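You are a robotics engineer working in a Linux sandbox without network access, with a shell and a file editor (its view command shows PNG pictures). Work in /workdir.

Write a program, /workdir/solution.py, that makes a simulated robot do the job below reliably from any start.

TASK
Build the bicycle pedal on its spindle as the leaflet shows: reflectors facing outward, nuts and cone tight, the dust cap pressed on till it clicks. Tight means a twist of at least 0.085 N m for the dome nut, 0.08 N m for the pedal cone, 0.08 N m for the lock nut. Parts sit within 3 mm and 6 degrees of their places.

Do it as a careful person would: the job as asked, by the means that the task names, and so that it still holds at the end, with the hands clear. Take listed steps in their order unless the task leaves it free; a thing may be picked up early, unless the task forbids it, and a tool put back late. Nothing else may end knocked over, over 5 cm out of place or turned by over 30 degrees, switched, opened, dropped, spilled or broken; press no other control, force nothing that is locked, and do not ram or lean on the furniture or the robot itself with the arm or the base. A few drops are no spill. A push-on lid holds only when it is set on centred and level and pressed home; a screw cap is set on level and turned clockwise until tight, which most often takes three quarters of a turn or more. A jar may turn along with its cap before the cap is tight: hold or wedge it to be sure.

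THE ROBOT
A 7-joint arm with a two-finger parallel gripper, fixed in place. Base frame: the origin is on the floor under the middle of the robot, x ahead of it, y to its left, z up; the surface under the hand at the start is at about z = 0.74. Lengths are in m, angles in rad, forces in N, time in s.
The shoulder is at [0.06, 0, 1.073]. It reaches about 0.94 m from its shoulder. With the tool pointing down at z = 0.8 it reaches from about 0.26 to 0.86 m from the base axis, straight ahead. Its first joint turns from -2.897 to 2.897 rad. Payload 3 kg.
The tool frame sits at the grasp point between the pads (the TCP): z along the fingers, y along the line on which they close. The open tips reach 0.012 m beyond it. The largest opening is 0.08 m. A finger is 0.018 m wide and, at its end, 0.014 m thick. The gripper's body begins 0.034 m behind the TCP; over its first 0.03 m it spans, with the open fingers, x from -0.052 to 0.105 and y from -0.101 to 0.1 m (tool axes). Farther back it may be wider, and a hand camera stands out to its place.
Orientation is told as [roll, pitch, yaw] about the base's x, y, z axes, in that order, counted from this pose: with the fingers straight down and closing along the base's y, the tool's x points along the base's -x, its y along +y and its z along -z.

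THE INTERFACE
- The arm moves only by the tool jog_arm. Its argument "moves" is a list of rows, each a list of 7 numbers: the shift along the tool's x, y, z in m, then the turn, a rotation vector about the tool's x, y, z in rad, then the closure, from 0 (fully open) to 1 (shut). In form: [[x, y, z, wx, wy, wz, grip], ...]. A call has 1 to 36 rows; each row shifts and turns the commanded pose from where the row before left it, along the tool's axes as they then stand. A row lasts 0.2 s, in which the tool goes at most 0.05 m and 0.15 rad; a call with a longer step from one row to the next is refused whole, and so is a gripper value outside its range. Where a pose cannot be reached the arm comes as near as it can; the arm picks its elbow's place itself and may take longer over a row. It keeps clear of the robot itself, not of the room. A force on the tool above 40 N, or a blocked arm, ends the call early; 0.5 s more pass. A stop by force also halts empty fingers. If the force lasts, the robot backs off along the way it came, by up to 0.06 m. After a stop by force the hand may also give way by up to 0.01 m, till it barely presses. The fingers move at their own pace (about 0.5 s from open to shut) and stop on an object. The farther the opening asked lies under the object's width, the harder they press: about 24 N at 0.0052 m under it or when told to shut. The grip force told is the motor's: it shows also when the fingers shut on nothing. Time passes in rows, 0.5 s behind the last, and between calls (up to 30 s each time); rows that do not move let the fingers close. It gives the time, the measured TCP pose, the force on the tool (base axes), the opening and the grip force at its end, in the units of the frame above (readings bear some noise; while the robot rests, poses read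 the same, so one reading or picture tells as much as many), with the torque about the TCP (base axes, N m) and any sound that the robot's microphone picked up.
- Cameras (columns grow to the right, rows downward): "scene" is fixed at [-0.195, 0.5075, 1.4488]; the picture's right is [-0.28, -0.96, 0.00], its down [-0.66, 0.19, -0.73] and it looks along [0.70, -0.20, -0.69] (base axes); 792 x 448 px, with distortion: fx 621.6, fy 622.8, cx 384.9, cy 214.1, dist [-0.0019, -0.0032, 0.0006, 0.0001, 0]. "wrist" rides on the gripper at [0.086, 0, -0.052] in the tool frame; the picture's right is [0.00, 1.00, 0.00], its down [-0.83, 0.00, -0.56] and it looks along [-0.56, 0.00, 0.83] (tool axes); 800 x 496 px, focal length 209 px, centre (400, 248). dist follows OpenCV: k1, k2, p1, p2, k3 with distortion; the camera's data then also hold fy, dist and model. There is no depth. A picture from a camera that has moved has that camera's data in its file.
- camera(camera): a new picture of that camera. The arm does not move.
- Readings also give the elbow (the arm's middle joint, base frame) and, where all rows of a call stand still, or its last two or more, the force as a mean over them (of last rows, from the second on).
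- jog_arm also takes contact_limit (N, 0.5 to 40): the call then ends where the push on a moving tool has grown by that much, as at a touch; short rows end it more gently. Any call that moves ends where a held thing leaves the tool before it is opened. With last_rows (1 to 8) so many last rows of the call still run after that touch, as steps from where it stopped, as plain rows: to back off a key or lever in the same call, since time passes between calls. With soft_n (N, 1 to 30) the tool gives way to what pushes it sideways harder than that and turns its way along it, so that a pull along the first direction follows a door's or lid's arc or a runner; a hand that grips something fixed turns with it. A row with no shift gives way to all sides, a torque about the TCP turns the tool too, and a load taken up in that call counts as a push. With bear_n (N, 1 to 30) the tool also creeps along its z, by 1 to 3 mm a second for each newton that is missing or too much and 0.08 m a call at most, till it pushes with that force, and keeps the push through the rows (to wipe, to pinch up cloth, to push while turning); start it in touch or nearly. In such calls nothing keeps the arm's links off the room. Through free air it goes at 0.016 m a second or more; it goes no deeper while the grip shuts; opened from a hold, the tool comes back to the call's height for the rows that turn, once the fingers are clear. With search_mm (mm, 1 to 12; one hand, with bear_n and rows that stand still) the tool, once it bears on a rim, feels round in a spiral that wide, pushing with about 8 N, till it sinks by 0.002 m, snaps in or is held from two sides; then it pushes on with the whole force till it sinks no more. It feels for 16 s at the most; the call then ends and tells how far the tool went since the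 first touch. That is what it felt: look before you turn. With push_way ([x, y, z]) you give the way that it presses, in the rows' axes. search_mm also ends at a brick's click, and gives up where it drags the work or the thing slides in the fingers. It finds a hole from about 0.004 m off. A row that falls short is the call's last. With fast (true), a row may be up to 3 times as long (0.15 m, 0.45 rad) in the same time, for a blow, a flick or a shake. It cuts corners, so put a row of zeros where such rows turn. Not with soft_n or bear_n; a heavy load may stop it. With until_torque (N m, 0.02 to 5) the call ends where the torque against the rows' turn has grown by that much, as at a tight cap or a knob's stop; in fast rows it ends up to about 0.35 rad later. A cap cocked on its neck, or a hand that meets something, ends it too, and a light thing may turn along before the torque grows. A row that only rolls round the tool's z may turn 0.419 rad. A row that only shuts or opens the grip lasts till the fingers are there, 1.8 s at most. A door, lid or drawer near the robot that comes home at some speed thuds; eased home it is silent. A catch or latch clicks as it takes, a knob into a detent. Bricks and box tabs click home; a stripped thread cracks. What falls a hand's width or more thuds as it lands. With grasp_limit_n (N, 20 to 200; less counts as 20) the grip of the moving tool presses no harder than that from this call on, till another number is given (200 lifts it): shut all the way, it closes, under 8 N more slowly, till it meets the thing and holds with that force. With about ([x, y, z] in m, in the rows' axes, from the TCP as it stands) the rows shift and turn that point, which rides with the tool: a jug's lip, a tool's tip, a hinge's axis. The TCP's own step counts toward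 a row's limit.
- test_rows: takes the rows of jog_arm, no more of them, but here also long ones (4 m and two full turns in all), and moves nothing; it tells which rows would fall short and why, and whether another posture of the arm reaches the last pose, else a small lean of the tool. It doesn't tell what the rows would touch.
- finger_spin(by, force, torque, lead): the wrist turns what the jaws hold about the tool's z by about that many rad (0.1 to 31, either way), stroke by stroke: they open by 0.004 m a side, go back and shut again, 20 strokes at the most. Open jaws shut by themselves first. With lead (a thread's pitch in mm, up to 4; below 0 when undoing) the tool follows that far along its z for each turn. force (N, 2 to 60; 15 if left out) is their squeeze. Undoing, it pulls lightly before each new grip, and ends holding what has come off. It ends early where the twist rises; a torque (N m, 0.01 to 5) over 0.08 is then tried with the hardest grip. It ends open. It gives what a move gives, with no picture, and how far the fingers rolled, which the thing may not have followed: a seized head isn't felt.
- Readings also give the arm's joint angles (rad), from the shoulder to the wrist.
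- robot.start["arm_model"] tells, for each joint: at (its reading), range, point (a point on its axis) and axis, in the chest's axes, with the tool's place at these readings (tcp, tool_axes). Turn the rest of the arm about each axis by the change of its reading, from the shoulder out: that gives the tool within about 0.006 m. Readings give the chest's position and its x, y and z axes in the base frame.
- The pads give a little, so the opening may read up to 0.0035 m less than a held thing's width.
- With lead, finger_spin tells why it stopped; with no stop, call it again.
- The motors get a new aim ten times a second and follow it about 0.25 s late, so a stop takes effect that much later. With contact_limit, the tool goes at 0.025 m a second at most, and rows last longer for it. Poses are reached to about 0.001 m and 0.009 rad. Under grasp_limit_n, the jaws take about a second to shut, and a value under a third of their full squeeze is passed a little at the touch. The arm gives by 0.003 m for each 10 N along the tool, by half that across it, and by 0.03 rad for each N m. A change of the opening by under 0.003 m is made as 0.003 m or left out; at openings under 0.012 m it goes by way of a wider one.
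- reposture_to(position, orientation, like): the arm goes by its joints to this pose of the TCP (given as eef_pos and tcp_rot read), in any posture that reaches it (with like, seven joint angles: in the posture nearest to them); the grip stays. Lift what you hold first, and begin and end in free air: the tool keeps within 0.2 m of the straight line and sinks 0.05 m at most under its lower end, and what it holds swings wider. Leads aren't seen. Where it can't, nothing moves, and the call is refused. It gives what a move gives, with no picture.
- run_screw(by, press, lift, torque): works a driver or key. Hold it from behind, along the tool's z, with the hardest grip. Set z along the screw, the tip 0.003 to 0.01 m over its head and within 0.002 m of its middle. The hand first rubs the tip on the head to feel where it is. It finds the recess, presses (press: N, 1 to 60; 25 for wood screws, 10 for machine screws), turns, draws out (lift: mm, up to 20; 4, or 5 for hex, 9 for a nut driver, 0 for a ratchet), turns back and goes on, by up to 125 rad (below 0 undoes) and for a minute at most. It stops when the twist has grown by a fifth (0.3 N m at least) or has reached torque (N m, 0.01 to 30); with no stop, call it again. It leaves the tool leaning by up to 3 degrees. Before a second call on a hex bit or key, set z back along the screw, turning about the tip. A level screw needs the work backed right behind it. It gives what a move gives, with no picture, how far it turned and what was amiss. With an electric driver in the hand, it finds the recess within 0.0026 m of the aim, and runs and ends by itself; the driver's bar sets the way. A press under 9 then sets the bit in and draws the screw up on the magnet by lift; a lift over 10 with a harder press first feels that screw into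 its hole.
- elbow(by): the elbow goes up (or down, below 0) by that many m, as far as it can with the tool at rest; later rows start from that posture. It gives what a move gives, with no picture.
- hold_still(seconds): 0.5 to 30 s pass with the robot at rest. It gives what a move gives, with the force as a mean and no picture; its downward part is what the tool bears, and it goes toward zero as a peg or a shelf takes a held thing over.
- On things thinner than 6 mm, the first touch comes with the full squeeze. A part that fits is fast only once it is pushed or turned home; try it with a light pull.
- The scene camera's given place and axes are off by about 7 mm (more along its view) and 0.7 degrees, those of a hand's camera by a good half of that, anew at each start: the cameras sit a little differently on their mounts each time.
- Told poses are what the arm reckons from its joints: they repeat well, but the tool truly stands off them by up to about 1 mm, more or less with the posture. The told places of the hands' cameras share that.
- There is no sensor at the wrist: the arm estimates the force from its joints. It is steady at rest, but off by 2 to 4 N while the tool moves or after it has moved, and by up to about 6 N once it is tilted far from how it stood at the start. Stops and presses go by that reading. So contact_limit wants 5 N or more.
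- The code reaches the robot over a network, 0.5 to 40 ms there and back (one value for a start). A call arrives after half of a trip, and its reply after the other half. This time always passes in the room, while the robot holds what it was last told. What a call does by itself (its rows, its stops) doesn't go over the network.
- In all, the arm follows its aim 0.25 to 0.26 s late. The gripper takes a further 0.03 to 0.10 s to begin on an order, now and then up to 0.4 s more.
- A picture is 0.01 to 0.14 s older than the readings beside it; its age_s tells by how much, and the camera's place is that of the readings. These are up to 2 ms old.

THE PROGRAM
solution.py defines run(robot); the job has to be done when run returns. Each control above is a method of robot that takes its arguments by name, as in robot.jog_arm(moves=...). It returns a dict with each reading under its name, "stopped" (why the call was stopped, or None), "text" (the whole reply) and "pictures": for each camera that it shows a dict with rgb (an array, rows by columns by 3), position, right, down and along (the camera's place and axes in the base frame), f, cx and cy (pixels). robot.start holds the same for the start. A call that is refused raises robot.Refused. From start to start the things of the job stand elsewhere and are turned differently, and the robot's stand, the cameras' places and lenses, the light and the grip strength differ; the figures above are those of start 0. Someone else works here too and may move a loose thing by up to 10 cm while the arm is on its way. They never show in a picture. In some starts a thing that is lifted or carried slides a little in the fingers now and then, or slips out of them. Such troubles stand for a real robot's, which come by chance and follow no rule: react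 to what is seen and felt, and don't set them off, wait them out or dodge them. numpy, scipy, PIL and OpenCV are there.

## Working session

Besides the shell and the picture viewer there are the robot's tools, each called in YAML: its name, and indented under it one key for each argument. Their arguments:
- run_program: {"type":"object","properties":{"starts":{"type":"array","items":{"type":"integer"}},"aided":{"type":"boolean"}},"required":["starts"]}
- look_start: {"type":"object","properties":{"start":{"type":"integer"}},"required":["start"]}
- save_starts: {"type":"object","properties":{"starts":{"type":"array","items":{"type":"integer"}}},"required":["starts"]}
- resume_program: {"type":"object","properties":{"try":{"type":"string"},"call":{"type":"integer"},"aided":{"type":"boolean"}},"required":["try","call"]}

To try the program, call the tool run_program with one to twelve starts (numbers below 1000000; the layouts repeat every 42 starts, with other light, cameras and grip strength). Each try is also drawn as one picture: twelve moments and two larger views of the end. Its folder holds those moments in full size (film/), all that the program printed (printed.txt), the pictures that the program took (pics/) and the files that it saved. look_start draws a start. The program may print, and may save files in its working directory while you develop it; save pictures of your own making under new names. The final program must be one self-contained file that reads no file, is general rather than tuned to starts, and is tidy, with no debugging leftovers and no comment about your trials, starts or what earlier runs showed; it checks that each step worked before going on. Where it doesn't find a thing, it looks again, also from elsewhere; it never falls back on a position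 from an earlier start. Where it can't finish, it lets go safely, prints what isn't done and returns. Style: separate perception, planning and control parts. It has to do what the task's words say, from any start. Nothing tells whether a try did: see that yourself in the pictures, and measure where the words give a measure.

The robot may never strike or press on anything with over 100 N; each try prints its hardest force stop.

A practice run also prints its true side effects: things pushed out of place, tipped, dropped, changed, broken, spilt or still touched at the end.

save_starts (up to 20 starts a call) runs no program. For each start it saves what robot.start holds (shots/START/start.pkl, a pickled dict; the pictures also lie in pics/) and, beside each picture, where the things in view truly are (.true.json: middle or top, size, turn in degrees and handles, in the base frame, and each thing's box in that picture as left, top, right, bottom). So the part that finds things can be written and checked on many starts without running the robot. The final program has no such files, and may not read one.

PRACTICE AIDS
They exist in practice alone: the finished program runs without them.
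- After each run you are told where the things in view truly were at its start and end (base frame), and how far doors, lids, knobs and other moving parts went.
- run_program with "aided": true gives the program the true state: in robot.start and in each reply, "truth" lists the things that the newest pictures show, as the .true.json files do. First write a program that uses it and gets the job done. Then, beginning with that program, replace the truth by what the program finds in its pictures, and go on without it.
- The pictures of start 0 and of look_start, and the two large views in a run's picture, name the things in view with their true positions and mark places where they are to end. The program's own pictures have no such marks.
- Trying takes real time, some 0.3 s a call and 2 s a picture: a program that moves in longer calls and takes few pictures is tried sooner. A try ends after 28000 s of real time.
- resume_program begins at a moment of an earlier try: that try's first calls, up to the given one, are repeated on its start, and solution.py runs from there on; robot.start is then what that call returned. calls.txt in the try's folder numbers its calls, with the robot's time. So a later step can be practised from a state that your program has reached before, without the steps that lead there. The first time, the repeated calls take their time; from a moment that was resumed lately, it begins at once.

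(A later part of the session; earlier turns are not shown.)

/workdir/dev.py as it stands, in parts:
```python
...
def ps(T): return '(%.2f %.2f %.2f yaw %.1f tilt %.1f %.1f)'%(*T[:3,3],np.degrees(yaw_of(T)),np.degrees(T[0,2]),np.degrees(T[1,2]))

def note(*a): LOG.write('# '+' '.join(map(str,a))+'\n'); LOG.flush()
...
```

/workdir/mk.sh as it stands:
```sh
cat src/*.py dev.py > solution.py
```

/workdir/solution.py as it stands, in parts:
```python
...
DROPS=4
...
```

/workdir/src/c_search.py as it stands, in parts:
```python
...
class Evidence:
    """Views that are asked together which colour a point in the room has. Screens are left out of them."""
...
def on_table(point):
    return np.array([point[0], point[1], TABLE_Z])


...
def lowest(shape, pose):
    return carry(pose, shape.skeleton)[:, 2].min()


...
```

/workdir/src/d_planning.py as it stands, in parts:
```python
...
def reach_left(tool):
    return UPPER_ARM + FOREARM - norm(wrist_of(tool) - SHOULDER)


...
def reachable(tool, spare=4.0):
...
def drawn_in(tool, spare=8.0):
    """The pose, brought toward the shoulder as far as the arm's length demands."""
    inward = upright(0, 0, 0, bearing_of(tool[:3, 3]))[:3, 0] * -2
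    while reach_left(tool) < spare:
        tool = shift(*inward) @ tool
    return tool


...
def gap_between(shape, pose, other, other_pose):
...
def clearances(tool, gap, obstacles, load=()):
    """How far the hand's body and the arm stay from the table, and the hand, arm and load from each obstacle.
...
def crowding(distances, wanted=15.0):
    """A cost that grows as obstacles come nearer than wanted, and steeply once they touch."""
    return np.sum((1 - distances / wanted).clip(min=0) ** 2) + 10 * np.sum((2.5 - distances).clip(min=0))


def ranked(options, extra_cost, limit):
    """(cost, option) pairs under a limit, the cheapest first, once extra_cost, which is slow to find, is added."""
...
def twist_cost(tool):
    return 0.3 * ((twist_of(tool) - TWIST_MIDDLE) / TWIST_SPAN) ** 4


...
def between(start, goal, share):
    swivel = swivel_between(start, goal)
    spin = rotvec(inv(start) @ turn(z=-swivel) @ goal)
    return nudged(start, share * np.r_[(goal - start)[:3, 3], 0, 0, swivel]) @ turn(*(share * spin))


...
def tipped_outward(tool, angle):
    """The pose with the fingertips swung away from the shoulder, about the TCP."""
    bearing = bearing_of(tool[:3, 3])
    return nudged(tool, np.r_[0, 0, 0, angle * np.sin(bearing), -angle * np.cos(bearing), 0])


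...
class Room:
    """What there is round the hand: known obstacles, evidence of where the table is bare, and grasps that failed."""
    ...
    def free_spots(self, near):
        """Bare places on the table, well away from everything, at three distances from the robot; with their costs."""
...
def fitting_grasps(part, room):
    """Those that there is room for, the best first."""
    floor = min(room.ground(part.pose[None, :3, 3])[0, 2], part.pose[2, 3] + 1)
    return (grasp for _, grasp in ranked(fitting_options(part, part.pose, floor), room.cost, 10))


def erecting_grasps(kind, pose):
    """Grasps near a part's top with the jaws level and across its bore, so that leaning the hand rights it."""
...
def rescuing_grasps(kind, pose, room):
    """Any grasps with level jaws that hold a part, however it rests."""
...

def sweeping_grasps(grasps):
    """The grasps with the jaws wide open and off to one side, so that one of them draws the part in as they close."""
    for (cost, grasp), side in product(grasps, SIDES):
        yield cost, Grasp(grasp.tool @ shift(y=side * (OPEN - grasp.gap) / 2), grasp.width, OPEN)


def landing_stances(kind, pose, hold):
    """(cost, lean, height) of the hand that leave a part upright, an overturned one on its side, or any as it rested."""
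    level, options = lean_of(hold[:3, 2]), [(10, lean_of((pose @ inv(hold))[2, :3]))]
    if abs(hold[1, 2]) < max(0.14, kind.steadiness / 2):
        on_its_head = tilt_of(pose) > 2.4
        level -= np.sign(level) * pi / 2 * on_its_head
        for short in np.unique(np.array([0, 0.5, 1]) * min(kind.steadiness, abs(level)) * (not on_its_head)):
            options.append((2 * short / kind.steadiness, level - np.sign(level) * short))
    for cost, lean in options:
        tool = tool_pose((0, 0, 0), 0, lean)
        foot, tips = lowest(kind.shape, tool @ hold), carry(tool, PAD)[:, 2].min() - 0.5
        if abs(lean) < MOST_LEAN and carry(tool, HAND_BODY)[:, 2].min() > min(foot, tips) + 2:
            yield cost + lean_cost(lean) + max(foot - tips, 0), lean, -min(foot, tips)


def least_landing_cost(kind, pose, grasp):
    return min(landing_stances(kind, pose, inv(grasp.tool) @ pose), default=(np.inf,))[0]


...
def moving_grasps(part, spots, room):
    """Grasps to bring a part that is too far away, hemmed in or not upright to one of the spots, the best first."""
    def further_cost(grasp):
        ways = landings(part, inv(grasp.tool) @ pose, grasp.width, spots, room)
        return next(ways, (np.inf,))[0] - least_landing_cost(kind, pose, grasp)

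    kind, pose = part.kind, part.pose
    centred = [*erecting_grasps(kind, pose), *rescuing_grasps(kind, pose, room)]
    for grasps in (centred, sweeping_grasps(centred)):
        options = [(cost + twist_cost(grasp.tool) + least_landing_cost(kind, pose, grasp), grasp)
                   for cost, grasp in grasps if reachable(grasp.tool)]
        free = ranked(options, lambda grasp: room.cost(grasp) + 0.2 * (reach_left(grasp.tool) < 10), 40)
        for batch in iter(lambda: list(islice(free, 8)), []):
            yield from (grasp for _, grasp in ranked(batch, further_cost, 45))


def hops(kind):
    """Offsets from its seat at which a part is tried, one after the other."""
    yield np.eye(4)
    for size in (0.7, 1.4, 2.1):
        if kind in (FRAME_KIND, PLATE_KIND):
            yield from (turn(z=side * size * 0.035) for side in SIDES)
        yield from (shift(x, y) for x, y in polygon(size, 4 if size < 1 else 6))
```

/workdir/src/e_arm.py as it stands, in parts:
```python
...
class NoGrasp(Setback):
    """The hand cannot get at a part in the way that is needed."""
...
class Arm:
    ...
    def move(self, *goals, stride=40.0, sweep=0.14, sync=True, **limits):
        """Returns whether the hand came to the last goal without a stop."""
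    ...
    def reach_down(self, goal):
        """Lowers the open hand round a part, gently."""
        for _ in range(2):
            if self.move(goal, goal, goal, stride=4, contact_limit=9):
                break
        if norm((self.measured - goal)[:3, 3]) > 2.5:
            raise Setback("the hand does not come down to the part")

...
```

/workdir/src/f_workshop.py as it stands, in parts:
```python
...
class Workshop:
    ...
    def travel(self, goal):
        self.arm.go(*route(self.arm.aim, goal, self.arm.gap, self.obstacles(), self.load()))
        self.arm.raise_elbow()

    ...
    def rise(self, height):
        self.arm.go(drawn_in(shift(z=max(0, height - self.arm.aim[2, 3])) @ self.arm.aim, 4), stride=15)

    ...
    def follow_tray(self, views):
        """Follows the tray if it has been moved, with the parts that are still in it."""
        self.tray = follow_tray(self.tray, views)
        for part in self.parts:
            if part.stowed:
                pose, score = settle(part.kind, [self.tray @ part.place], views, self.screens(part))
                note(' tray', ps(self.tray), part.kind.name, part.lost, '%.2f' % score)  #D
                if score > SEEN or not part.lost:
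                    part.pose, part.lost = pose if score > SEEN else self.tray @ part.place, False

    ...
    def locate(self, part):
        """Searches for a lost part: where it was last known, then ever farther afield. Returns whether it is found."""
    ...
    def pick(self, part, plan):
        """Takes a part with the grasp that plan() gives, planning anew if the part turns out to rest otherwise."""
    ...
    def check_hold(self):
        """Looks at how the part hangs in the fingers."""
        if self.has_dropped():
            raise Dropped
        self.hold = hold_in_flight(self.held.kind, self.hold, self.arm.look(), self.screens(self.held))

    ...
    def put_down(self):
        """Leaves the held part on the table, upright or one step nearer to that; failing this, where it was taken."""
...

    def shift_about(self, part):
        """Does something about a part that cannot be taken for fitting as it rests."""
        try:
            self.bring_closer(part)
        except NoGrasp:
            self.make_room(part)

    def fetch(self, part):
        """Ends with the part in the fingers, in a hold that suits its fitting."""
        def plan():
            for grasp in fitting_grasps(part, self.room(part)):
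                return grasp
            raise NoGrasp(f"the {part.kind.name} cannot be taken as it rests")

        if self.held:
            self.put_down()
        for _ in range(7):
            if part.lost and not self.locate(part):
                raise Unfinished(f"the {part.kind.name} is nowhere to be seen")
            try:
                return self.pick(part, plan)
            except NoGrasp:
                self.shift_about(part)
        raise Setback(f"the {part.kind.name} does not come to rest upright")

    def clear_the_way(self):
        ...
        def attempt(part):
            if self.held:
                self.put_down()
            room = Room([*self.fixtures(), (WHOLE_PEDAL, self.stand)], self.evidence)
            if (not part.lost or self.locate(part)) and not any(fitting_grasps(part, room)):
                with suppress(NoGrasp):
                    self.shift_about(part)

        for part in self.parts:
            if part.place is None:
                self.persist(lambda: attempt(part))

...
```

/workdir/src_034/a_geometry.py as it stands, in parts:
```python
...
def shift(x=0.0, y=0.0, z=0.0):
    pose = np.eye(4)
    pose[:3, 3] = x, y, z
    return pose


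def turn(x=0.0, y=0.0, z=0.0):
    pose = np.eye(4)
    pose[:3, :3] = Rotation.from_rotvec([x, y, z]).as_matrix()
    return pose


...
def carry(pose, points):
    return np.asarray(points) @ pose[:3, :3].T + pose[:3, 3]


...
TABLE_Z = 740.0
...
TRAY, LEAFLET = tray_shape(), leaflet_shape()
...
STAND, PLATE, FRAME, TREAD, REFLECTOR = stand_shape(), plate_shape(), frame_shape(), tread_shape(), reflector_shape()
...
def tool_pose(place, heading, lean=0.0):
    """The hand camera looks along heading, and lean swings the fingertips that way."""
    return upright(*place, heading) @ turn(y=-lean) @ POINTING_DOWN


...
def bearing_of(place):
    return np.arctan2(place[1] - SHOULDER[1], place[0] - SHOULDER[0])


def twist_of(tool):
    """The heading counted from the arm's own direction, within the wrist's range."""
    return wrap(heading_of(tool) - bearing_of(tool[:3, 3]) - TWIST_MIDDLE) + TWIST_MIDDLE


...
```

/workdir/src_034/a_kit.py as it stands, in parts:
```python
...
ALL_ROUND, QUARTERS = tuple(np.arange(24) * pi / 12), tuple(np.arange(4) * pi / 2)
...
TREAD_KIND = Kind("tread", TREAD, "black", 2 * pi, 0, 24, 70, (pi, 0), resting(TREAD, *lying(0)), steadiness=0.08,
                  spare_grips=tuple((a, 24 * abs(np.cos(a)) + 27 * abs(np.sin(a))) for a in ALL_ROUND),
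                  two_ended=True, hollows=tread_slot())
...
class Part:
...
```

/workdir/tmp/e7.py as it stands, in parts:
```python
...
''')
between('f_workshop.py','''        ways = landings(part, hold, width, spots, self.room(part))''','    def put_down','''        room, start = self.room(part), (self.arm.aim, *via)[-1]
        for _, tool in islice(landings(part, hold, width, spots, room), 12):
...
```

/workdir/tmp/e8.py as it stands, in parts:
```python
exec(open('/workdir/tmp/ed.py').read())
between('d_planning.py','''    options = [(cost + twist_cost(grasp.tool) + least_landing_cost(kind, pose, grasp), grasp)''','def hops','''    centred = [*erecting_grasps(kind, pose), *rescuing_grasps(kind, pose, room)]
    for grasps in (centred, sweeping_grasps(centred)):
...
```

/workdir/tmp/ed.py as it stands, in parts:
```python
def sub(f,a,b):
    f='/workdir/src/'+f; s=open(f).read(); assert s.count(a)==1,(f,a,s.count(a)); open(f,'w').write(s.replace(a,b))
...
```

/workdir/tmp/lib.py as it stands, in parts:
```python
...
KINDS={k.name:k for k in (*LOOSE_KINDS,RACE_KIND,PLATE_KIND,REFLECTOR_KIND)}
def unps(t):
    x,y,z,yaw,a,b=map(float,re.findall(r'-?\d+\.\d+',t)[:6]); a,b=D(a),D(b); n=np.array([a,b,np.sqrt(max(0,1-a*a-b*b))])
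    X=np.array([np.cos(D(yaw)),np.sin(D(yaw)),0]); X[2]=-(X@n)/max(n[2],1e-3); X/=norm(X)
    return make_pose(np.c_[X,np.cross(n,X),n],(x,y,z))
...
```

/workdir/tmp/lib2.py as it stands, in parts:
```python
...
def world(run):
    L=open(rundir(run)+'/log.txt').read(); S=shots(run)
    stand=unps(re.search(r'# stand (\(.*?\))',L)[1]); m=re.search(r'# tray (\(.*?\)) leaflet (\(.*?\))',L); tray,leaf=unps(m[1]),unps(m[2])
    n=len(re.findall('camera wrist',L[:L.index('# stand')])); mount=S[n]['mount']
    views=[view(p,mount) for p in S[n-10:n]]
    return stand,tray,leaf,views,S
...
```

```bash
cd /workdir; cat > tmp/e9.py <<'E'
exec(open('/workdir/tmp/ed.py').read())
between('d_planning.py','''    centred = [*erecting_grasps''','def hops','''    options = [(cost + twist_cost(grasp.tool) + least_landing_cost(kind, pose, grasp), grasp)
               for cost, grasp in chain(erecting_grasps(kind, pose), rescuing_grasps(kind, pose, room))
               if reachable(grasp.tool)]
    free = ranked(options, lambda grasp: room.cost(grasp) + 0.2 * (reach_left(grasp.tool) < 10), 40)
    for batch in iter(lambda: list(islice(free, 8)), []):
        yield from (grasp for _, grasp in ranked(batch, further_cost, 45))


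def raking_strokes(part, hold, room):
    """Poses between which the foot of a tread in this hold pushes a part to where the hand can take it."""
    def further_cost(stroke):
        way = (stroke[1] - stroke[0])[:3, 3]
        cost = max(crowding(clearances(shift(*share * way) @ stroke[0], 24, room.obstacles, [(TREAD, hold)]), 10)
                   for share in np.linspace(0, 1, 6))
        pushed = replace(part, pose=shift(*0.9 * way) @ part.pose)
        free = cost < 3 and all(gap_between(shape, pushed.pose, *thing) > 25 for thing in room.obstacles)
        return cost if free and any(moving_grasps(pushed, spots, room)) else np.inf

    shape, options = part.kind.shape, []
    place = on_table(carry(part.pose, shape.middle))
    spots = room.free_spots(place)
    for swerve, lean, face in product(np.arange(-4, 5) * 0.4, np.arange(0.1, 0.7, 0.08), QUARTERS):
        heading = bearing_of(place) + pi + swerve
        way = carry(turn(z=heading), [1, 0, 0])
        tool = tipped_outward(tool_pose(place, heading + face), lean)
        tool = shift(*(place - (tool @ hold)[:3, 3])[:2], TABLE_Z + 2 - lowest(TREAD, tool @ hold)) @ tool
        while gap_between(TREAD, tool @ hold, shape, part.pose) < 5:
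            tool = shift(*-3 * way) @ tool
        stroke = tool, shift(*100 * way) @ tool
        if all(map(reachable, stroke)) and lowest(shape, part.pose) < TABLE_Z + 2:
            options.append((abs(swerve) + lean + twist_cost(tool), stroke))
    return (stroke for _, stroke in ranked(options, further_cost, 8))


''')
between('d_planning.py','def sweeping_grasps','def landing_stances','')
between('f_workshop.py','    def shift_about','    def fetch','''    def rake(self, part):
        """Pushes a part that is beyond the hand's reach along the table, with a tread as the rake."""
        def plan():
            for grasp in fitting_grasps(tread, self.room(tread)):
                if any(raking_strokes(part, inv(grasp.tool) @ tread.pose, self.room(part, tread))):
                    return grasp
            raise NoGrasp(f"the {part.kind.name} is out of reach")

        arm = self.arm
        treads = [other for other in self.parts if other.kind is TREAD_KIND and not (other.fitted or other.lost or other is part)]
        if not treads:
            raise NoGrasp(f"the {part.kind.name} is out of reach")
        tread = min(treads, key=lambda tread: norm(tread.pose[:2, 3]))
        self.pick(tread, plan)
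        for start, end in islice(raking_strokes(part, self.hold, self.room(part)), 1):
            note(' RAKE', ps(start), ps(end))  #D
            self.travel(drawn_in(shift(z=30) @ start, 4))
            self.check_hold()
            arm.reach_down(start)
            part.pose, part.lost = shift(*(end - start)[:3, 3]) @ part.pose, True
            arm.move(end, stride=4, contact_limit=9)
            self.rise(arm.aim[2, 3] + 40)
        self.put_down()

    def make_accessible(self, part):
        """Does something about a part that cannot be taken for fitting as it rests."""
        for remedy in (self.bring_closer, self.make_room):
            with suppress(NoGrasp):
                return remedy(part)
        return self.rake(part)

''')
sub('f_workshop.py','''            except NoGrasp:
                self.shift_about(part)
''','''            except NoGrasp:
                self.make_accessible(part)
''')
between('f_workshop.py','''            if (not part.lost or self.locate(part)) and not any(fitting_grasps(part, room)):''','''        for part in self.parts:
            if part.place is None:''','''            with suppress(NoGrasp):
                for _ in range(4):
                    if (not part.lost or self.locate(part)) and not any(fitting_grasps(part, room)):
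                        self.make_accessible(part)

''')
E
python tmp/e9.py; cat > tmp/a5.py <<'E'
exec(open('/workdir/tmp/lib2.py').read())
import time
stand,tray,leaf,views,S=world('031_start37')
L=open('runs/031_start37/log.txt').read()
parts=[Part(KINDS[m[1]],unps(m[2])) for m in re.finditer(r'# found (.*?) (\(.*?\))',L)]
part=parts[1]; k=part.kind; tread=parts[4]
obs=[(STAND,stand),(TRAY,tray),(LEAFLET,leaf)]+[(p.kind.shape,p.pose) for p in parts if p not in(part,tread)]
room=Room(obs,Evidence(views)); t0=time.time(); np.set_printoptions(suppress=True)
for g in fitting_grasps(tread,room):
  hold=inv(g.tool)@tread.pose
  for a,b in islice(raking_strokes(part,hold,room),4):
    print(ps(a),(b-a)[:2,3].round(),'reach %.0f twist %.0f'%(reach_left(a),np.degrees(twist_of(a))),clearances(a,24,obs,[(TREAD,hold)]).round()[:5],clearances(b,24,obs,[(TREAD,hold)]).round()[:5],'%.0f'%(time.time()-t0))
E
python tmp/a5.py
```

```text
(315.88 830.20 813.70 yaw -155.2 tilt 7.4 22.2) [ 46. -89.] reach 7 twist -43 [ 69.  31. 107.  41.  38.] [69. 15. 42. 57. 30.] 2
(315.88 830.20 812.82 yaw 24.8 tilt 7.4 22.2) [ 46. -89.] reach 7 twist 137 [ 68.  30. 107.  39.  30.] [68. 24. 42. 54. 31.] 2
(314.30 825.44 811.55 yaw 23.7 tilt 8.7 26.1) [ 46. -89.] reach 21 twist 138 [ 59.  15. 101.  41.  35.] [59. 14. 37. 56. 28.] 4
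(314.30 825.44 812.58 yaw -156.3 tilt 8.7 26.1) [ 46. -89.] reach 22 twist -42 [ 60.  16. 101.  44.  31.] [60.  8. 38. 58. 28.] 4
(315.88 830.20 812.82 yaw -155.2 tilt 7.4 22.2) [ 46. -89.] reach 7 twist -43 [ 68.  30. 107.  39.  37.] [68. 14. 42. 54. 31.] 6
(315.88 830.20 813.70 yaw 24.8 tilt 7.4 22.2) [ 46. -89.] reach 7 twist 137 [ 69.  31. 107.  41.  30.] [69. 24. 42. 57. 30.] 7
(314.30 825.44 812.58 yaw 23.7 tilt 8.7 26.1) [ 46. -89.] reach 22 twist 138 [ 60.  16. 102.  44.  36.] [60. 14. 38. 58. 28.] 8
(314.30 825.44 811.55 yaw -156.3 tilt 8.7 26.1) [ 46. -89.] reach 21 twist -42 [ 59.  15. 101.  41.  30.] [59.  8. 37. 56. 28.] 8
```

```bash
cd /workdir
sh mk.sh; sed -i 's/^DROPS=0/DROPS=4/' solution.py; python -c "import solution"; python -m pyflakes solution.py 2>&1 | head
```

```text
python3.13: No module named pyflakes
```

run_program:
  starts: [37,24,30,32,21,36,11,33]
  aided: true

```text
start 37: the program ran to its end; ended at 944 s after 543 calls; force stops 0; side effects: pedal frame on the floor; picture: runs/035_start37/film.png
truly, at the start (base frame, m): pedal ball race middle [0.516, 0.481, 0.762], turned -29.0 degrees; pedal ball race middle [0.541, 0.539, 0.762], turned -29.0 degrees; pedal frame middle [0.033, 0.713, 0.782], turned -168.0 degrees; rubber tread middle [0.16, 0.65, 0.774], turned 20.0 degrees; pedal reflector middle [0.437, 0.598, 0.779], turned 151.0 degrees; rubber tread middle [0.209, 0.563, 0.774], turned -106.0 degrees; pedal reflector middle [0.48, 0.574, 0.779], turned -29.0 degrees; end plate middle [0.435, 0.524, 0.764], turned -29.0 degrees; dome nut middle [0.338, 0.835, 0.747], turned -34.0 degrees; dome nut middle [0.278, 0.726, 0.747], turned 32.0 degrees; pedal cone middle [0.351, 0.697, 0.745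], turned 21.0 degrees; lock nut middle [0.476, 0.734, 0.744], turned -62.0 degrees; dust cap middle [0.141, 0.57, 0.757], turned -121.0 degrees; pedal parts board middle [0.476, 0.536, 0.753], turned -29.0 degrees
truly, at the end (base frame, m): pedal ball race middle [0.288, 0.642, 0.78], turned -13.0 degrees; pedal ball race middle [0.541, 0.539, 0.762], turned -29.0 degrees; rubber tread middle [0.26, 0.48, 0.774], turned -83.0 degrees; pedal reflector middle [0.437, 0.598, 0.779], turned 151.0 degrees; rubber tread middle [0.162, 0.597, 0.753], turned 173.0 degrees; pedal reflector middle [0.48, 0.574, 0.779], turned -29.0 degrees; end plate middle [0.435, 0.524, 0.764], turned -29.0 degrees; dome nut middle [0.421, 0.412, 0.747], turned -55.0 degrees; dome nut middle [0.341, 0.392, 0.747], turned -89.0 degrees; pedal cone middle [0.351, 0.697, 0.745], turned 21.0 degrees; lock nut middle [0.34, 0.453, 0.744], turned -63.0 degrees; dust cap middle [0.125, 0.559, 0.757], turned -145.0 degrees; pedal parts board middle [0.476, 0.536, 0.753], turned -29.0 degrees
Setback: the part has left the fingers.
Setback: the part has left the fingers.
Setback: the part has left the fingers.
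Setback: the part has left the fingers.
Setback: the frame is not where it was.
Stopped, as the frame is nowhere to be seen.
Not done: the frame is not fitted; the tread is not fitted; the tread is not fitted; the reflector is not fitted; the reflector is not fitted; the end plate is not fitted; the dome nut is not fitted; the dome nut is not fitted; the upper ball race is not fitted; the cone is not fitted; the lock nut is not fitted; the dust cap is not fitted.

start 24: the program ran to its end; ended at 4243 s after 1434 calls; force stops 0; side effects: none; picture: runs/035_start24/film.png
truly, at the start (base frame, m): pedal ball race middle [0.459, 0.364, 0.762], turned -28.0 degrees; pedal ball race middle [0.483, 0.423, 0.762], turned -28.0 degrees; pedal frame middle [0.243, 0.34, 0.782], turned 75.0 degrees; rubber tread middle [0.13, 0.679, 0.774], turned -30.0 degrees; pedal reflector middle [0.377, 0.479, 0.779], turned 152.0 degrees; rubber tread middle [0.099, 0.609, 0.774], turned -55.0 degrees; pedal reflector middle [0.421, 0.456, 0.779], turned -28.0 degrees; end plate middle [0.377, 0.406, 0.764], turned -28.0 degrees; dome nut middle [0.318, 0.271, 0.747], turned -159.0 degrees; dome nut middle [0.335, 0.599, 0.747], turned -173.0 degrees; pedal cone middle [0.056, 0.534, 0.745], turned 122.0 degrees; lock nut middle [0.167, 0.543, 0.744], turned 25.0 degrees; dust cap middle [0.213, 0.431, 0.757], turned 145.0 degrees; pedal parts board middle [0.418, 0.418, 0.753], turned -28.0 degrees
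truly, at the end (base frame, m): pedal frame middle [0.253, 0.535, 0.821], turned 135.0 degrees; rubber tread middle [0.273, 0.514, 0.816], turned -45.0 degrees; rubber tread middle [0.232, 0.555, 0.816], turned 135.0 degrees; pedal reflector middle [0.28, 0.508, 0.819], turned -45.0 degrees; end plate middle [0.253, 0.535, 0.852], turned -44.0 degrees; dome nut middle [0.233, 0.555, 0.861], turned -97.0 degrees; dome nut middle [0.273, 0.516, 0.861], turned 130.0 degrees; dust cap middle [0.253, 0.535, 0.872], turned 161.0 degrees; pedal parts board middle [0.418, 0.418, 0.753], turned -28.0 degrees; pedal leaflet middle [0.515, 0.68, 0.873], turned -36.0 degrees
Setback: the part has left the fingers.
Setback: the part has left the fingers.
Setback: the frame is not where it was.
Setback: the part has left the fingers.
Setback: the reflector is not where it was.
Setback: the part has left the fingers.
Setback: the part has left the fingers.
Setback: the part has left the fingers.
Setback: the part has left the fingers.
Setback: the lock nut is not in its place.
Setback: the lock nut is not in its place.
Setback: the lock nut is not in its place.
Setback: the lock nut is not in its place.
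Setback: the lock nut is not in its place.
Setback: the lock nut is not in its place.
The pedal is built.

start 30: the program ran to its end; ended at 1633 s after 916 calls; force stops 0; side effects: none; picture: runs/035_start30/film.png
truly, at the start (base frame, m): pedal ball race middle [0.475, 0.465, 0.762], turned -45.0 degrees; pedal ball race middle [0.515, 0.515, 0.762], turned -45.0 degrees; pedal frame middle [0.168, 0.738, 0.782], turned 23.0 degrees; rubber tread middle [0.177, 0.597, 0.774], turned -154.0 degrees; pedal reflector middle [0.43, 0.6, 0.779], turned 135.0 degrees; rubber tread middle [0.346, 0.662, 0.774], turned -167.0 degrees; pedal reflector middle [0.465, 0.564, 0.779], turned -45.0 degrees; end plate middle [0.409, 0.529, 0.764], turned -45.0 degrees; dome nut middle [0.37, 0.393, 0.747], turned -101.0 degrees; dome nut middle [0.277, 0.553, 0.747], turned -74.0 degrees; pedal cone middle [0.247, 0.493, 0.745], turned -22.0 degrees; lock nut middle [0.208, 0.692, 0.744], turned 48.0 degrees; dust cap middle [0.051, 0.8, 0.757], turned 140.0 degrees; pedal parts board middle [0.451, 0.529, 0.753], turned -45.0 degrees
truly, at the end (base frame, m): pedal ball race middle [0.475, 0.465, 0.762], turned -45.0 degrees; pedal ball race middle [0.515, 0.515, 0.762], turned -45.0 degrees; pedal frame middle [0.168, 0.738, 0.782], turned 23.0 degrees; rubber tread middle [0.177, 0.597, 0.774], turned -154.0 degrees; pedal reflector middle [0.43, 0.6, 0.779], turned 135.0 degrees; rubber tread middle [0.027, 0.691, 0.774], turned 150.0 degrees; pedal reflector middle [0.465, 0.564, 0.779], turned -45.0 degrees; end plate middle [0.409, 0.529, 0.764], turned -45.0 degrees; dome nut middle [0.37, 0.393, 0.747], turned -101.0 degrees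; dome nut middle [0.277, 0.553, 0.747], turned -74.0 degrees; pedal cone middle [0.247, 0.493, 0.745], turned -22.0 degrees; lock nut middle [0.211, 0.687, 0.744], turned 44.0 degrees; dust cap middle [0.223, 0.677, 0.76], turned 134.0 degrees; pawl middle [-0.063, 0.899, 0.757], turned -45.0 degrees; hub ball race middle [0.004, 0.894, 0.762], turned -45.0 degrees; sprocket middle [-0.03, 0.975, 0.762], turned -35.0 degrees
Setback: the part has left the fingers.
Setback: the part has left the fingers.
Setback: the dust cap is not where it was.
Setback: the hand does not come down to the part.
Setback: the hand does not come down to the part.
Setback: the hand does not come down to the part.
Setback: the hand does not come down to the part.
Setback: the jaws closed to 29.4 mm on the lock nut.
Setback: the lock nut is not where it was.
Setback: the lock nut is not where it was.
Setback: the lock nut is not where it was.
Stopped, as there were too many setbacks.
Not done: the lower ball race is not fitted; the frame is not fitted; the tread is not fitted; the tread is not fitted; the reflector is not fitted; the reflector is not fitted; the end plate is not fitted; the dome nut is not fitted; the dome nut is not fitted; the upper ball race is not fitted; the cone is not fitted; the lock nut is not fitted; the dust cap is not fitted.

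start 32: the program ran to its end; ended at 2291 s after 1118 calls; force stops 0; side effects: none; picture: runs/035_start32/film.png
truly, at the start (base frame, m): pedal ball race middle [0.434, 0.282, 0.762], turned -63.0 degrees; pedal ball race middle [0.487, 0.318, 0.762], turned -63.0 degrees; pedal frame middle [-0.035, 0.606, 0.782], turned 114.0 degrees; rubber tread middle [0.177, 0.466, 0.774], turned -76.0 degrees; pedal reflector middle [0.432, 0.424, 0.779], turned 117.0 degrees; rubber tread middle [0.215, 0.374, 0.774], turned -56.0 degrees; pedal reflector middle [0.455, 0.38, 0.779], turned -63.0 degrees; end plate middle [0.39, 0.363, 0.764], turned -63.0 degrees; dome nut middle [0.182, 0.604, 0.747], turned -173.0 degrees; dome nut middle [0.12, 0.465, 0.747], turned -144.0 degrees; pedal cone middle [0.369, 0.182, 0.745], turned 154.0 degrees; lock nut middle [0.431, 0.6, 0.744], turned -144.0 degrees; dust cap middle [0.236, 0.686, 0.757], turned -118.0 degrees; pawl middle [-0.028, 0.722, 0.757], turned -45.0 degrees; hub ball race middle [0.004, 0.753, 0.762], turned -45.0 degrees; snap ring middle [0.05, 0.795, 0.762], turned -45.0 degrees
truly, at the end (base frame, m): pedal frame middle [0.289, 0.5, 0.821], turned 136.0 degrees; rubber tread middle [0.31, 0.48, 0.816], turned -46.0 degrees; pedal reflector middle [0.316, 0.473, 0.819], turned -47.0 degrees; rubber tread middle [0.268, 0.521, 0.816], turned 139.0 degrees; end plate middle [0.289, 0.5, 0.852], turned -43.0 degrees; dome nut middle [0.309, 0.481, 0.861], turned -142.0 degrees; dome nut middle [0.269, 0.519, 0.861], turned -133.0 degrees; dust cap middle [0.289, 0.5, 0.872], turned -130.0 degrees; pedal parts board middle [0.432, 0.35, 0.753], turned -62.0 degrees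; pedal leaflet middle [0.56, 0.675, 0.873], turned -49.0 degrees
Setback: the part has left the fingers.
Setback: the part has left the fingers.
Setback: the hand does not come down to the part.
Setback: the part has left the fingers.
Setback: the part has left the fingers.
Setback: the part has left the fingers.
The pedal is built.

start 21: the program ran to its end; ended at 524 s after 294 calls; force stops 0; side effects: none; picture: runs/035_start21/film.png
truly, at the start (base frame, m): pedal ball race middle [0.632, 0.473, 0.762], turned -44.0 degrees; pedal ball race middle [0.67, 0.524, 0.762], turned -44.0 degrees; pedal frame middle [0.465, 0.688, 0.782], turned -107.0 degrees; rubber tread middle [0.241, 0.77, 0.774], turned -120.0 degrees; pedal reflector middle [0.584, 0.607, 0.779], turned 136.0 degrees; rubber tread middle [0.497, 0.43, 0.774], turned 168.0 degrees; pedal reflector middle [0.62, 0.572, 0.779], turned -44.0 degrees; end plate middle [0.564, 0.536, 0.764], turned -44.0 degrees; dome nut middle [0.375, 0.55, 0.747], turned 106.0 degrees; dome nut middle [0.476, 0.342, 0.747], turned -158.0 degrees; pedal cone middle [0.342, 0.433, 0.745], turned -88.0 degrees; lock nut middle [0.535, 0.39, 0.744], turned -45.0 degrees; dust cap middle [0.214, 0.661, 0.757], turned -37.0 degrees
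truly, at the end (base frame, m): pedal ball race middle [0.43, 0.572, 0.78], turned 126.0 degrees; pedal ball race middle [0.671, 0.523, 0.762], turned -44.0 degrees; pedal frame middle [0.466, 0.87, 0.754], turned 159.0 degrees; rubber tread middle [0.241, 0.77, 0.774], turned -120.0 degrees; pedal reflector middle [0.584, 0.607, 0.779], turned 136.0 degrees; rubber tread middle [0.497, 0.43, 0.774], turned 168.0 degrees; pedal reflector middle [0.62, 0.572, 0.779], turned -44.0 degrees; end plate middle [0.564, 0.536, 0.764], turned -44.0 degrees; dome nut middle [0.269, 0.53, 0.747], turned 163.0 degrees; dome nut middle [0.476, 0.342, 0.747], turned -158.0 degrees; pedal cone middle [0.342, 0.433, 0.745], turned -88.0 degrees; lock nut middle [0.535, 0.39, 0.744], turned -45.0 degrees; dust cap middle [0.214, 0.661, 0.757], turned -37.0 degrees; pedal parts board middle [0.607, 0.536, 0.753], turned -44.0 degrees; pedal leaflet middle [0.71, 0.769, 0.873], turned -40.0 degrees
Setback: the part has left the fingers.
Setback: the part has left the fingers.
Setback: the frame is out of reach.
Setback: the frame is out of reach.
Setback: the frame is out of reach.
Setback: the frame is out of reach.
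Setback: the frame is out of reach.
Setback: the frame is out of reach.
Setback: the frame is out of reach.
Stopped, as there were too many setbacks.
Not done: the frame is not fitted; the tread is not fitted; the tread is not fitted; the reflector is not fitted; the reflector is not fitted; the end plate is not fitted; the dome nut is not fitted; the dome nut is not fitted; the upper ball race is not fitted; the cone is not fitted; the lock nut is not fitted; the dust cap is not fitted.

start 36: the program ran to its end; ended at 1902 s after 852 calls; force stops 0; side effects: none; picture: runs/035_start36/film.png
truly, at the start (base frame, m): pedal ball race middle [0.641, 0.426, 0.762], turned 30.0 degrees; pedal ball race middle [0.604, 0.477, 0.762], turned 30.0 degrees; pedal frame middle [0.163, 0.308, 0.782], turned 148.0 degrees; rubber tread middle [0.408, 0.537, 0.774], turned 15.0 degrees; pedal reflector middle [0.5, 0.417, 0.779], turned -150.0 degrees; rubber tread middle [0.373, 0.342, 0.774], turned -171.0 degrees; pedal reflector middle [0.543, 0.442, 0.779], turned 30.0 degrees; end plate middle [0.563, 0.378, 0.764], turned 30.0 degrees; dome nut middle [0.582, 0.279, 0.747], turned -108.0 degrees; dome nut middle [0.374, 0.385, 0.747], turned 85.0 degrees; pedal cone middle [0.305, 0.454, 0.745], turned 99.0 degrees; lock nut middle [0.514, 0.289, 0.744], turned -165.0 degrees; dust cap middle [0.32, 0.511, 0.757], turned -43.0 degrees; hub ball race middle [0.02, 0.435, 0.762], turned 0.0 degrees; snap ring middle [0.023, 0.498, 0.762], turned 0.0 degrees; sprocket middle [-0.06, 0.468, 0.762], turned 10.0 degrees
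truly, at the end (base frame, m): pedal frame middle [0.4, 0.458, 0.821], turned 179.0 degrees; rubber tread middle [0.429, 0.457, 0.816], turned -2.0 degrees; pedal reflector middle [0.439, 0.457, 0.819], turned -2.0 degrees; rubber tread middle [0.37, 0.459, 0.816], turned 173.0 degrees; end plate middle [0.399, 0.458, 0.852], turned 177.0 degrees; dome nut middle [0.372, 0.459, 0.861], turned -6.0 degrees; dome nut middle [0.428, 0.457, 0.861], turned 178.0 degrees; dust cap middle [0.4, 0.458, 0.872], turned -76.0 degrees; pedal parts board middle [0.574, 0.42, 0.753], turned 30.0 degrees; pedal leaflet middle [0.466, 0.725, 0.873], turned 1.0 degrees
Setback: the part has left the fingers.
Setback: the part has left the fingers.
Setback: the reflector is not where it was.
Setback: the part has left the fingers.
The pedal is built.

start 11: the program ran to its end; ended at 3045 s after 1494 calls; force stops 0; side effects: none; picture: runs/035_start11/film.png
truly, at the start (base frame, m): pedal ball race middle [0.589, 0.402, 0.762], turned -44.0 degrees; pedal ball race middle [0.628, 0.453, 0.762], turned -44.0 degrees; pedal frame middle [0.361, 0.518, 0.782], turned -44.0 degrees; rubber tread middle [0.201, 0.695, 0.774], turned -26.0 degrees; pedal reflector middle [0.542, 0.536, 0.779], turned 136.0 degrees; rubber tread middle [0.502, 0.59, 0.774], turned 161.0 degrees; pedal reflector middle [0.578, 0.501, 0.779], turned -44.0 degrees; end plate middle [0.522, 0.465, 0.764], turned -44.0 degrees; dome nut middle [0.297, 0.784, 0.747], turned -35.0 degrees; dome nut middle [0.455, 0.55, 0.747], turned -132.0 degrees; pedal cone middle [0.334, 0.733, 0.745], turned 49.0 degrees; lock nut middle [0.426, 0.76, 0.744], turned 118.0 degrees; dust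 cap middle [0.262, 0.492, 0.757], turned 134.0 degrees; pedal parts board middle [0.564, 0.466, 0.753], turned -44.0 degrees
truly, at the end (base frame, m): pedal frame middle [0.395, 0.606, 0.821], turned -43.0 degrees; rubber tread middle [0.374, 0.626, 0.816], turned 137.0 degrees; pedal reflector middle [0.367, 0.633, 0.819], turned 137.0 degrees; rubber tread middle [0.417, 0.587, 0.816], turned -47.0 degrees; end plate middle [0.395, 0.606, 0.852], turned -44.0 degrees; dome nut middle [0.375, 0.626, 0.861], turned -9.0 degrees; dome nut middle [0.415, 0.587, 0.861], turned -105.0 degrees; dust cap middle [0.395, 0.606, 0.872], turned 120.0 degrees; pedal leaflet middle [0.626, 0.752, 0.873], turned -45.0 degrees; pedal parts board middle [0.564, 0.465, 0.753], turned -44.0 degrees
Setback: the hand does not come down to the part.
Setback: the jaws closed to 0.0 mm on the lock nut.
Setback: the part has left the fingers.
Setback: the tread sticks 82 mm over its seat.
Setback: the part has left the fingers.
Setback: the reflector is not where it was.
Setback: the part has left the fingers.
Setback: the reflector does not come to rest upright.
Setback: the part has left the fingers.
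Setback: the part has left the fingers.
The pedal is built.

start 33: the program ran to its end; ended at 1114 s after 565 calls; force stops 0; side effects: none; picture: runs/035_start33/film.png
truly, at the start (base frame, m): pedal ball race middle [0.335, 0.43, 0.762], turned -56.0 degrees; pedal ball race middle [0.383, 0.471, 0.762], turned -56.0 degrees; pedal frame middle [0.244, 0.37, 0.782], turned -145.0 degrees; rubber tread middle [0.1, 0.505, 0.774], turned 117.0 degrees; pedal reflector middle [0.317, 0.571, 0.779], turned 124.0 degrees; rubber tread middle [0.292, 0.746, 0.774], turned 68.0 degrees; pedal reflector middle [0.344, 0.529, 0.779], turned -56.0 degrees; end plate middle [0.282, 0.505, 0.764], turned -56.0 degrees; dome nut middle [0.318, 0.781, 0.747], turned 63.0 degrees; dome nut middle [0.561, 0.559, 0.747], turned -89.0 degrees; pedal cone middle [0.464, 0.572, 0.745], turned -89.0 degrees; lock nut middle [0.146, 0.457, 0.744], turned 1.0 degrees; dust cap middle [0.086, 0.693, 0.757], turned 86.0 degrees; bell dome middle [0.67, 0.218, 0.754], turned -45.0 degrees; bell striker middle [0.71, 0.334, 0.759], turned 35.0 degrees; bell parts board middle [0.741, 0.303, 0.75], turned -45.0 degrees
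truly, at the end (base frame, m): pedal ball race middle [0.383, 0.471, 0.762], turned -56.0 degrees; pedal frame middle [0.217, 0.642, 0.821], turned -44.0 degrees; rubber tread middle [0.096, 0.696, 0.752], turned -28.0 degrees; pedal reflector middle [0.317, 0.571, 0.779], turned 124.0 degrees; pedal reflector middle [0.344, 0.529, 0.779], turned -56.0 degrees; end plate middle [0.282, 0.505, 0.764], turned -56.0 degrees; dome nut middle [0.057, 0.602, 0.747], turned 126.0 degrees; dome nut middle [0.561, 0.559, 0.747], turned -89.0 degrees; pedal cone middle [0.464, 0.572, 0.745], turned -89.0 degrees; lock nut middle [0.146, 0.457, 0.744], turned 1.0 degrees; dust cap middle [0.063, 0.707, 0.757], turned 80.0 degrees; hub ball race middle [-0.067, 0.894, 0.762], turned -45.0 degrees; snap ring middle [-0.021, 0.937, 0.762], turned -45.0 degrees; pedal parts board middle [0.324, 0.497, 0.753], turned -56.0 degrees; pedal leaflet middle [0.414, 0.918, 0.873], turned -39.0 degrees
Setback: the part has left the fingers.
Setback: the part has left the fingers.
Setback: the part has left the fingers.
Setback: the tread is not where it was.
Setback: the tread is not where it was.
Setback: the tread is not where it was.
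Setback: the tread is not where it was.
Setback: the tread is not where it was.
Setback: the tread is not where it was.
Setback: the tread is not where it was.
Stopped, as there were too many setbacks.
Not done: the tread is not fitted; the tread is not fitted; the reflector is not fitted; the reflector is not fitted; the end plate is not fitted; the dome nut is not fitted; the dome nut is not fitted; the upper ball race is not fitted; the cone is not fitted; the lock nut is not fitted; the dust cap is not fitted.
```

```bash
cd /workdir; cat > lg.sh <<'E'
# usage: lg.sh run_start [from-regex] [lines]
grep "^#" runs/$1/log.txt | grep -v "lead\|tray\|edges\|elbow\|at rest\|in flight\|seen tread\|#  frame\|orange\|  line\|flat\|spin 0\|found\|pressed" | awk -v r="${2:-.}" '$0~r{p=1} p' | sed -E 's/([0-9])\.[0-9]+ /\1 /; s/([0-9])\.[0-9][0-9] /\1 /; s/([0-9])\.[0-9][0-9] yaw/\1 yaw/; s/^# *//' | cut -c1-110 | head -${3:-40}
E
sh lg.sh 035_start37 . 52
```

```text
stand (288 641 740 yaw 134.9 tilt 0.0 0.0) cal 0.72 [-2.  -0.9  1.4]
confirm dome nut (277 725 740 yaw 0.0 tilt 0.0 -0.0) moved 0.3 0.81
confirm dome nut (277 725 740 yaw 0.0 tilt 0.0 -0.0) moved 0.3 0.76
took dome nut gap 12 lean 0 twist 167 hold (0 0.08 -13 yaw 119.8 tilt -0.0 -0.0)
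put down dome nut (340 390 739 yaw -125.7 tilt -0.1 0.0) lean -0
confirm tread (209 563 739 yaw -106.5 tilt 0.0 0.0) moved 0.7 0.81
confirm tread (208 563 739 yaw -106.4 tilt 0.0 -0.0) moved 0.1 0.80
took tread gap 22 lean 0 twist -2 hold (0 0.15 -69 yaw 178.4 tilt 0.1 -0.2)
RAKE (346 823 811 yaw -134.1 tilt 8.7 26.1) (280.26 748.32 811.90 yaw -134.1 tilt 8.7 26.1)
SETBACK the part has left the fingers [209. 563. 895.]
confirm tread (158 648 739 yaw 20.5 tilt 0.0 -0.0) moved 0.8 0.84
confirm tread (159 648 739 yaw 20.5 tilt 0.0 -0.0) moved 0.2 0.80
took tread gap 22 lean -0 twist 119 hold (-0 0.57 -70 yaw 178.9 tilt 0.3 -0.4)
RAKE (344 821 812 yaw -38.8 tilt 8.7 26.1) (278.61 746.87 812.39 yaw -38.8 tilt 8.7 26.1)
put down tread (259 480 738 yaw -82.5 tilt 0.3 0.1) lean 0
SIGHTING dome nut [271. 758. 740.] (271 767 740 yaw -0.0 tilt 0.0 -0.0) 1.62
confirm dome nut (271 767 740 yaw -0.0 tilt 0.0 -0.0) moved 0.1 0.81
confirm dome nut (272 767 739 yaw -0.0 tilt 0.0 -0.0) moved 0.2 0.82
took dome nut gap 12 lean 5 twist 61 hold (-0 0.03 -13 yaw -134.8 tilt 5.1 0.3)
SETBACK the part has left the fingers [281. 746. 927.]
SIGHTING dome nut [281. 746. 740.] (271 767 740 yaw -0.0 tilt 0.0 0.0) 1.63
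confirm dome nut (271 766 740 yaw -0.0 tilt 0.0 0.0) moved 0.3 0.82
confirm dome nut (271 767 740 yaw -0.0 tilt 0.0 -0.0) moved 0.2 0.82
took dome nut gap 13 lean 5 twist 60 hold (-1 0.05 -13 yaw -134.9 tilt 4.8 -0.0)
put down dome nut (420 410 740 yaw -56.4 tilt -0.0 -0.2) lean 5
confirm lock nut (475 732 739 yaw -2.8 tilt 0.0 0.0) moved 0.8 0.86
confirm lock nut (475 732 739 yaw -0.5 tilt 0.0 0.0) moved 0.4 0.64
took lock nut gap 15 lean 20 twist 29 hold (-8 -0.02 -13 yaw -91.8 tilt 19.6 0.0)
put down lock nut (342 447 741 yaw 27.3 tilt -0.8 -0.2) lean 20
STEP lower ball race
confirm ball race (515 480 759 yaw -29.2 tilt 0.0 0.0) moved 3.5 0.69
confirm ball race (516 479 759 yaw -29.2 tilt 0.0 0.0) moved 0.3 0.68
took ball race gap 17 lean -0 twist 59 hold (-1 0.15 -12 yaw -135.1 tilt 0.3 -0.1)
lowered to [  0   0 104.17] [0.  0.  1.5] True
lowered to [ -0   0 103.77] [-1.1 -0.5  1.4] True
lowered to [ 5.700e-01 -5.000e-02  7.814e+01] [-1 -0.8  1.1] True
lowered to [ 5.700e-01 -5.000e-02  7.814e+01] [-0 -0.8  1.3] True
lowered to [ 0  0 77.12] [-1.2 -8.4  6.2] False
lowered to [ 0  0 77.02] [-1.4 -8.4  6. ] False
seen lower ball race (0 0 0 yaw -0.0 tilt 0.0 0.0) 1.00
STEP frame
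confirm frame (33 711 739 yaw 11.9 tilt 0.0 0.0) moved 0.8 0.72
confirm frame (33 711 739 yaw 11.9 tilt 0.0 -0.0) moved 0.1 0.72
took frame gap 23 lean 0 twist 85 hold (-0 0.06 -79 yaw -165.1 tilt -0.3 0.0)
INJECTED frame 5 [128. 685. 997.]
SETBACK the part has left the fingers [128. 685. 997.]
SIGHTING frame [129. 685. 740.] (30 712 739 yaw 12.3 tilt -0.0 0.0) 1.16
SIGHTING frame [ 30. 713. 740.] (30 712 739 yaw 12.2 tilt 0.0 0.0) 1.20
confirm frame (30 712 739 yaw 12.0 tilt 0.0 0.0) moved 0.3 0.70
confirm frame (30 712 739 yaw 12.1 tilt 0.0 0.0) moved 0.1 0.68
took frame gap 23 lean 0 twist 85 hold (-0 -0.75 -79 yaw -164.9 tilt -0.1 0.7)
SETBACK the part has left the fingers [ 89. 698. 999.]
```

```bash
cd /workdir; sh lg.sh 035_start30 . 42
```

```text
stand (288 642 740 yaw 135.0 tilt 0.0 -0.0) cal 0.61 [-2.2  2.3 -0.1]
confirm tread (347 663 739 yaw -167.3 tilt 0.0 -0.0) moved 1.1 0.67
confirm tread (347 663 739 yaw -167.3 tilt 0.0 -0.0) moved 0.1 0.63
took tread gap 23 lean 5 twist 126 hold (-5 0.46 -60 yaw -1.5 tilt 5.0 0.0)
SETBACK the part has left the fingers [ 40. 690. 915.]
SIGHTING tread [ 40. 690. 740.] (27 690 739 yaw 151.7 tilt 0.0 0.0) 1.16
confirm dust cap (50 800 740 yaw 0.0 tilt -0.0 0.0) moved 0.2 0.51
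confirm dust cap (50 800 740 yaw -0.0 tilt -0.0 0.0) moved 0.2 0.49
took dust cap gap 28 lean 5 twist 29 hold (-1 -0.12 -26 yaw -120.2 tilt 5.0 0.1)
SETBACK the part has left the fingers [ 78. 686. 865.]
SIGHTING dust cap [ 78. 686. 740.] (-19 807 754 yaw -12.2 tilt -56.0 12.1) 1.07
SIGHTING dust cap [-36. 811. 740.] (-19 807 754 yaw 169.4 tilt -56.3 10.7) 1.23
confirm dust cap (-19 808 754 yaw -6.1 tilt -56.2 11.3) moved 1.1 0.57
confirm dust cap (-19 807 754 yaw 167.5 tilt -56.0 12.3) moved 0.8 0.49
took dust cap gap 24 lean 17 twist -19 hold (3 -17.10 -4 yaw -179.8 tilt -0.2 57.3)
put down dust cap (316 434 754 yaw -31.4 tilt -57.3 -0.8) lean 17
confirm dust cap (278 439 754 yaw -160.7 tilt 55.0 15.9) moved 38.7 0.22
SETBACK the dust cap is not where it was [292. 434. 850.]
SIGHTING dust cap [317. 434. 740.] (448 558 779 yaw 163.4 tilt -55.8 12.1) 0.60
SIGHTING dust cap [431. 562. 740.] (281 666 764 yaw -119.6 tilt 32.6 -43.3) 0.32
SIGHTING dust cap [321. 912. 740.] (272 831 753 yaw -14.5 tilt 56.1 -11.5) 0.26
SIGHTING dust cap [321. 300. 740.] False 0.00
SIGHTING dust cap [288. 645. 740.] (194 529 744 yaw 105.5 tilt 53.5 -19.1) 0.14
SIGHTING dust cap [432. 309. 740.] False 0.00
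SIGHTING dust cap [-18. 978. 740.] (-25 977 752 yaw 175.3 tilt -47.0 -21.3) 0.38
SIGHTING dust cap [  6. 705. 740.] (85 552 782 yaw -57.0 tilt -46.4 29.9) 0.56
SIGHTING dust cap [317. 434. 740.] (451 560 778 yaw 167.4 tilt -55.9 12.0) 0.65
SIGHTING dust cap [435. 564. 740.] False 0.00
SIGHTING dust cap [321. 909. 740.] (272 828 754 yaw -14.2 tilt 56.4 -9.8) 0.27
SIGHTING dust cap [321. 300. 740.] False 0.00
SIGHTING dust cap [285. 645. 740.] (216 508 726 yaw 68.0 tilt 55.2 -15.4) 0.42
SIGHTING dust cap [414. 291. 740.] False 0.00
SIGHTING dust cap [-18. 975. 740.] (-25 980 751 yaw -179.3 tilt -35.7 -36.8) 0.42
SIGHTING dust cap [  6. 705. 740.] (73 547 789 yaw -45.9 tilt 0.4 54.0) 0.42
SIGHTING dust cap [317. 434. 740.] (451 561 779 yaw 167.8 tilt -55.8 12.4) 0.64
SIGHTING dust cap [435. 565. 740.] False 0.00
SIGHTING dust cap [321. 909. 740.] (272 827 755 yaw -9.7 tilt 56.7 -8.4) 0.27
SIGHTING dust cap [321. 300. 740.] False 0.00
SIGHTING dust cap [288. 645. 740.] (219 507 725 yaw -41.3 tilt 56.0 -9.8) 0.39
SIGHTING dust cap [411. 288. 740.] False 0.00
SIGHTING dust cap [-18. 975. 740.] (-17 967 740 yaw 0.0 tilt 0.0 -0.0) 0.41
SIGHTING dust cap [  6. 705. 740.] (-6 865 765 yaw -45.9 tilt 9.5 -26.1) 0.30
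```

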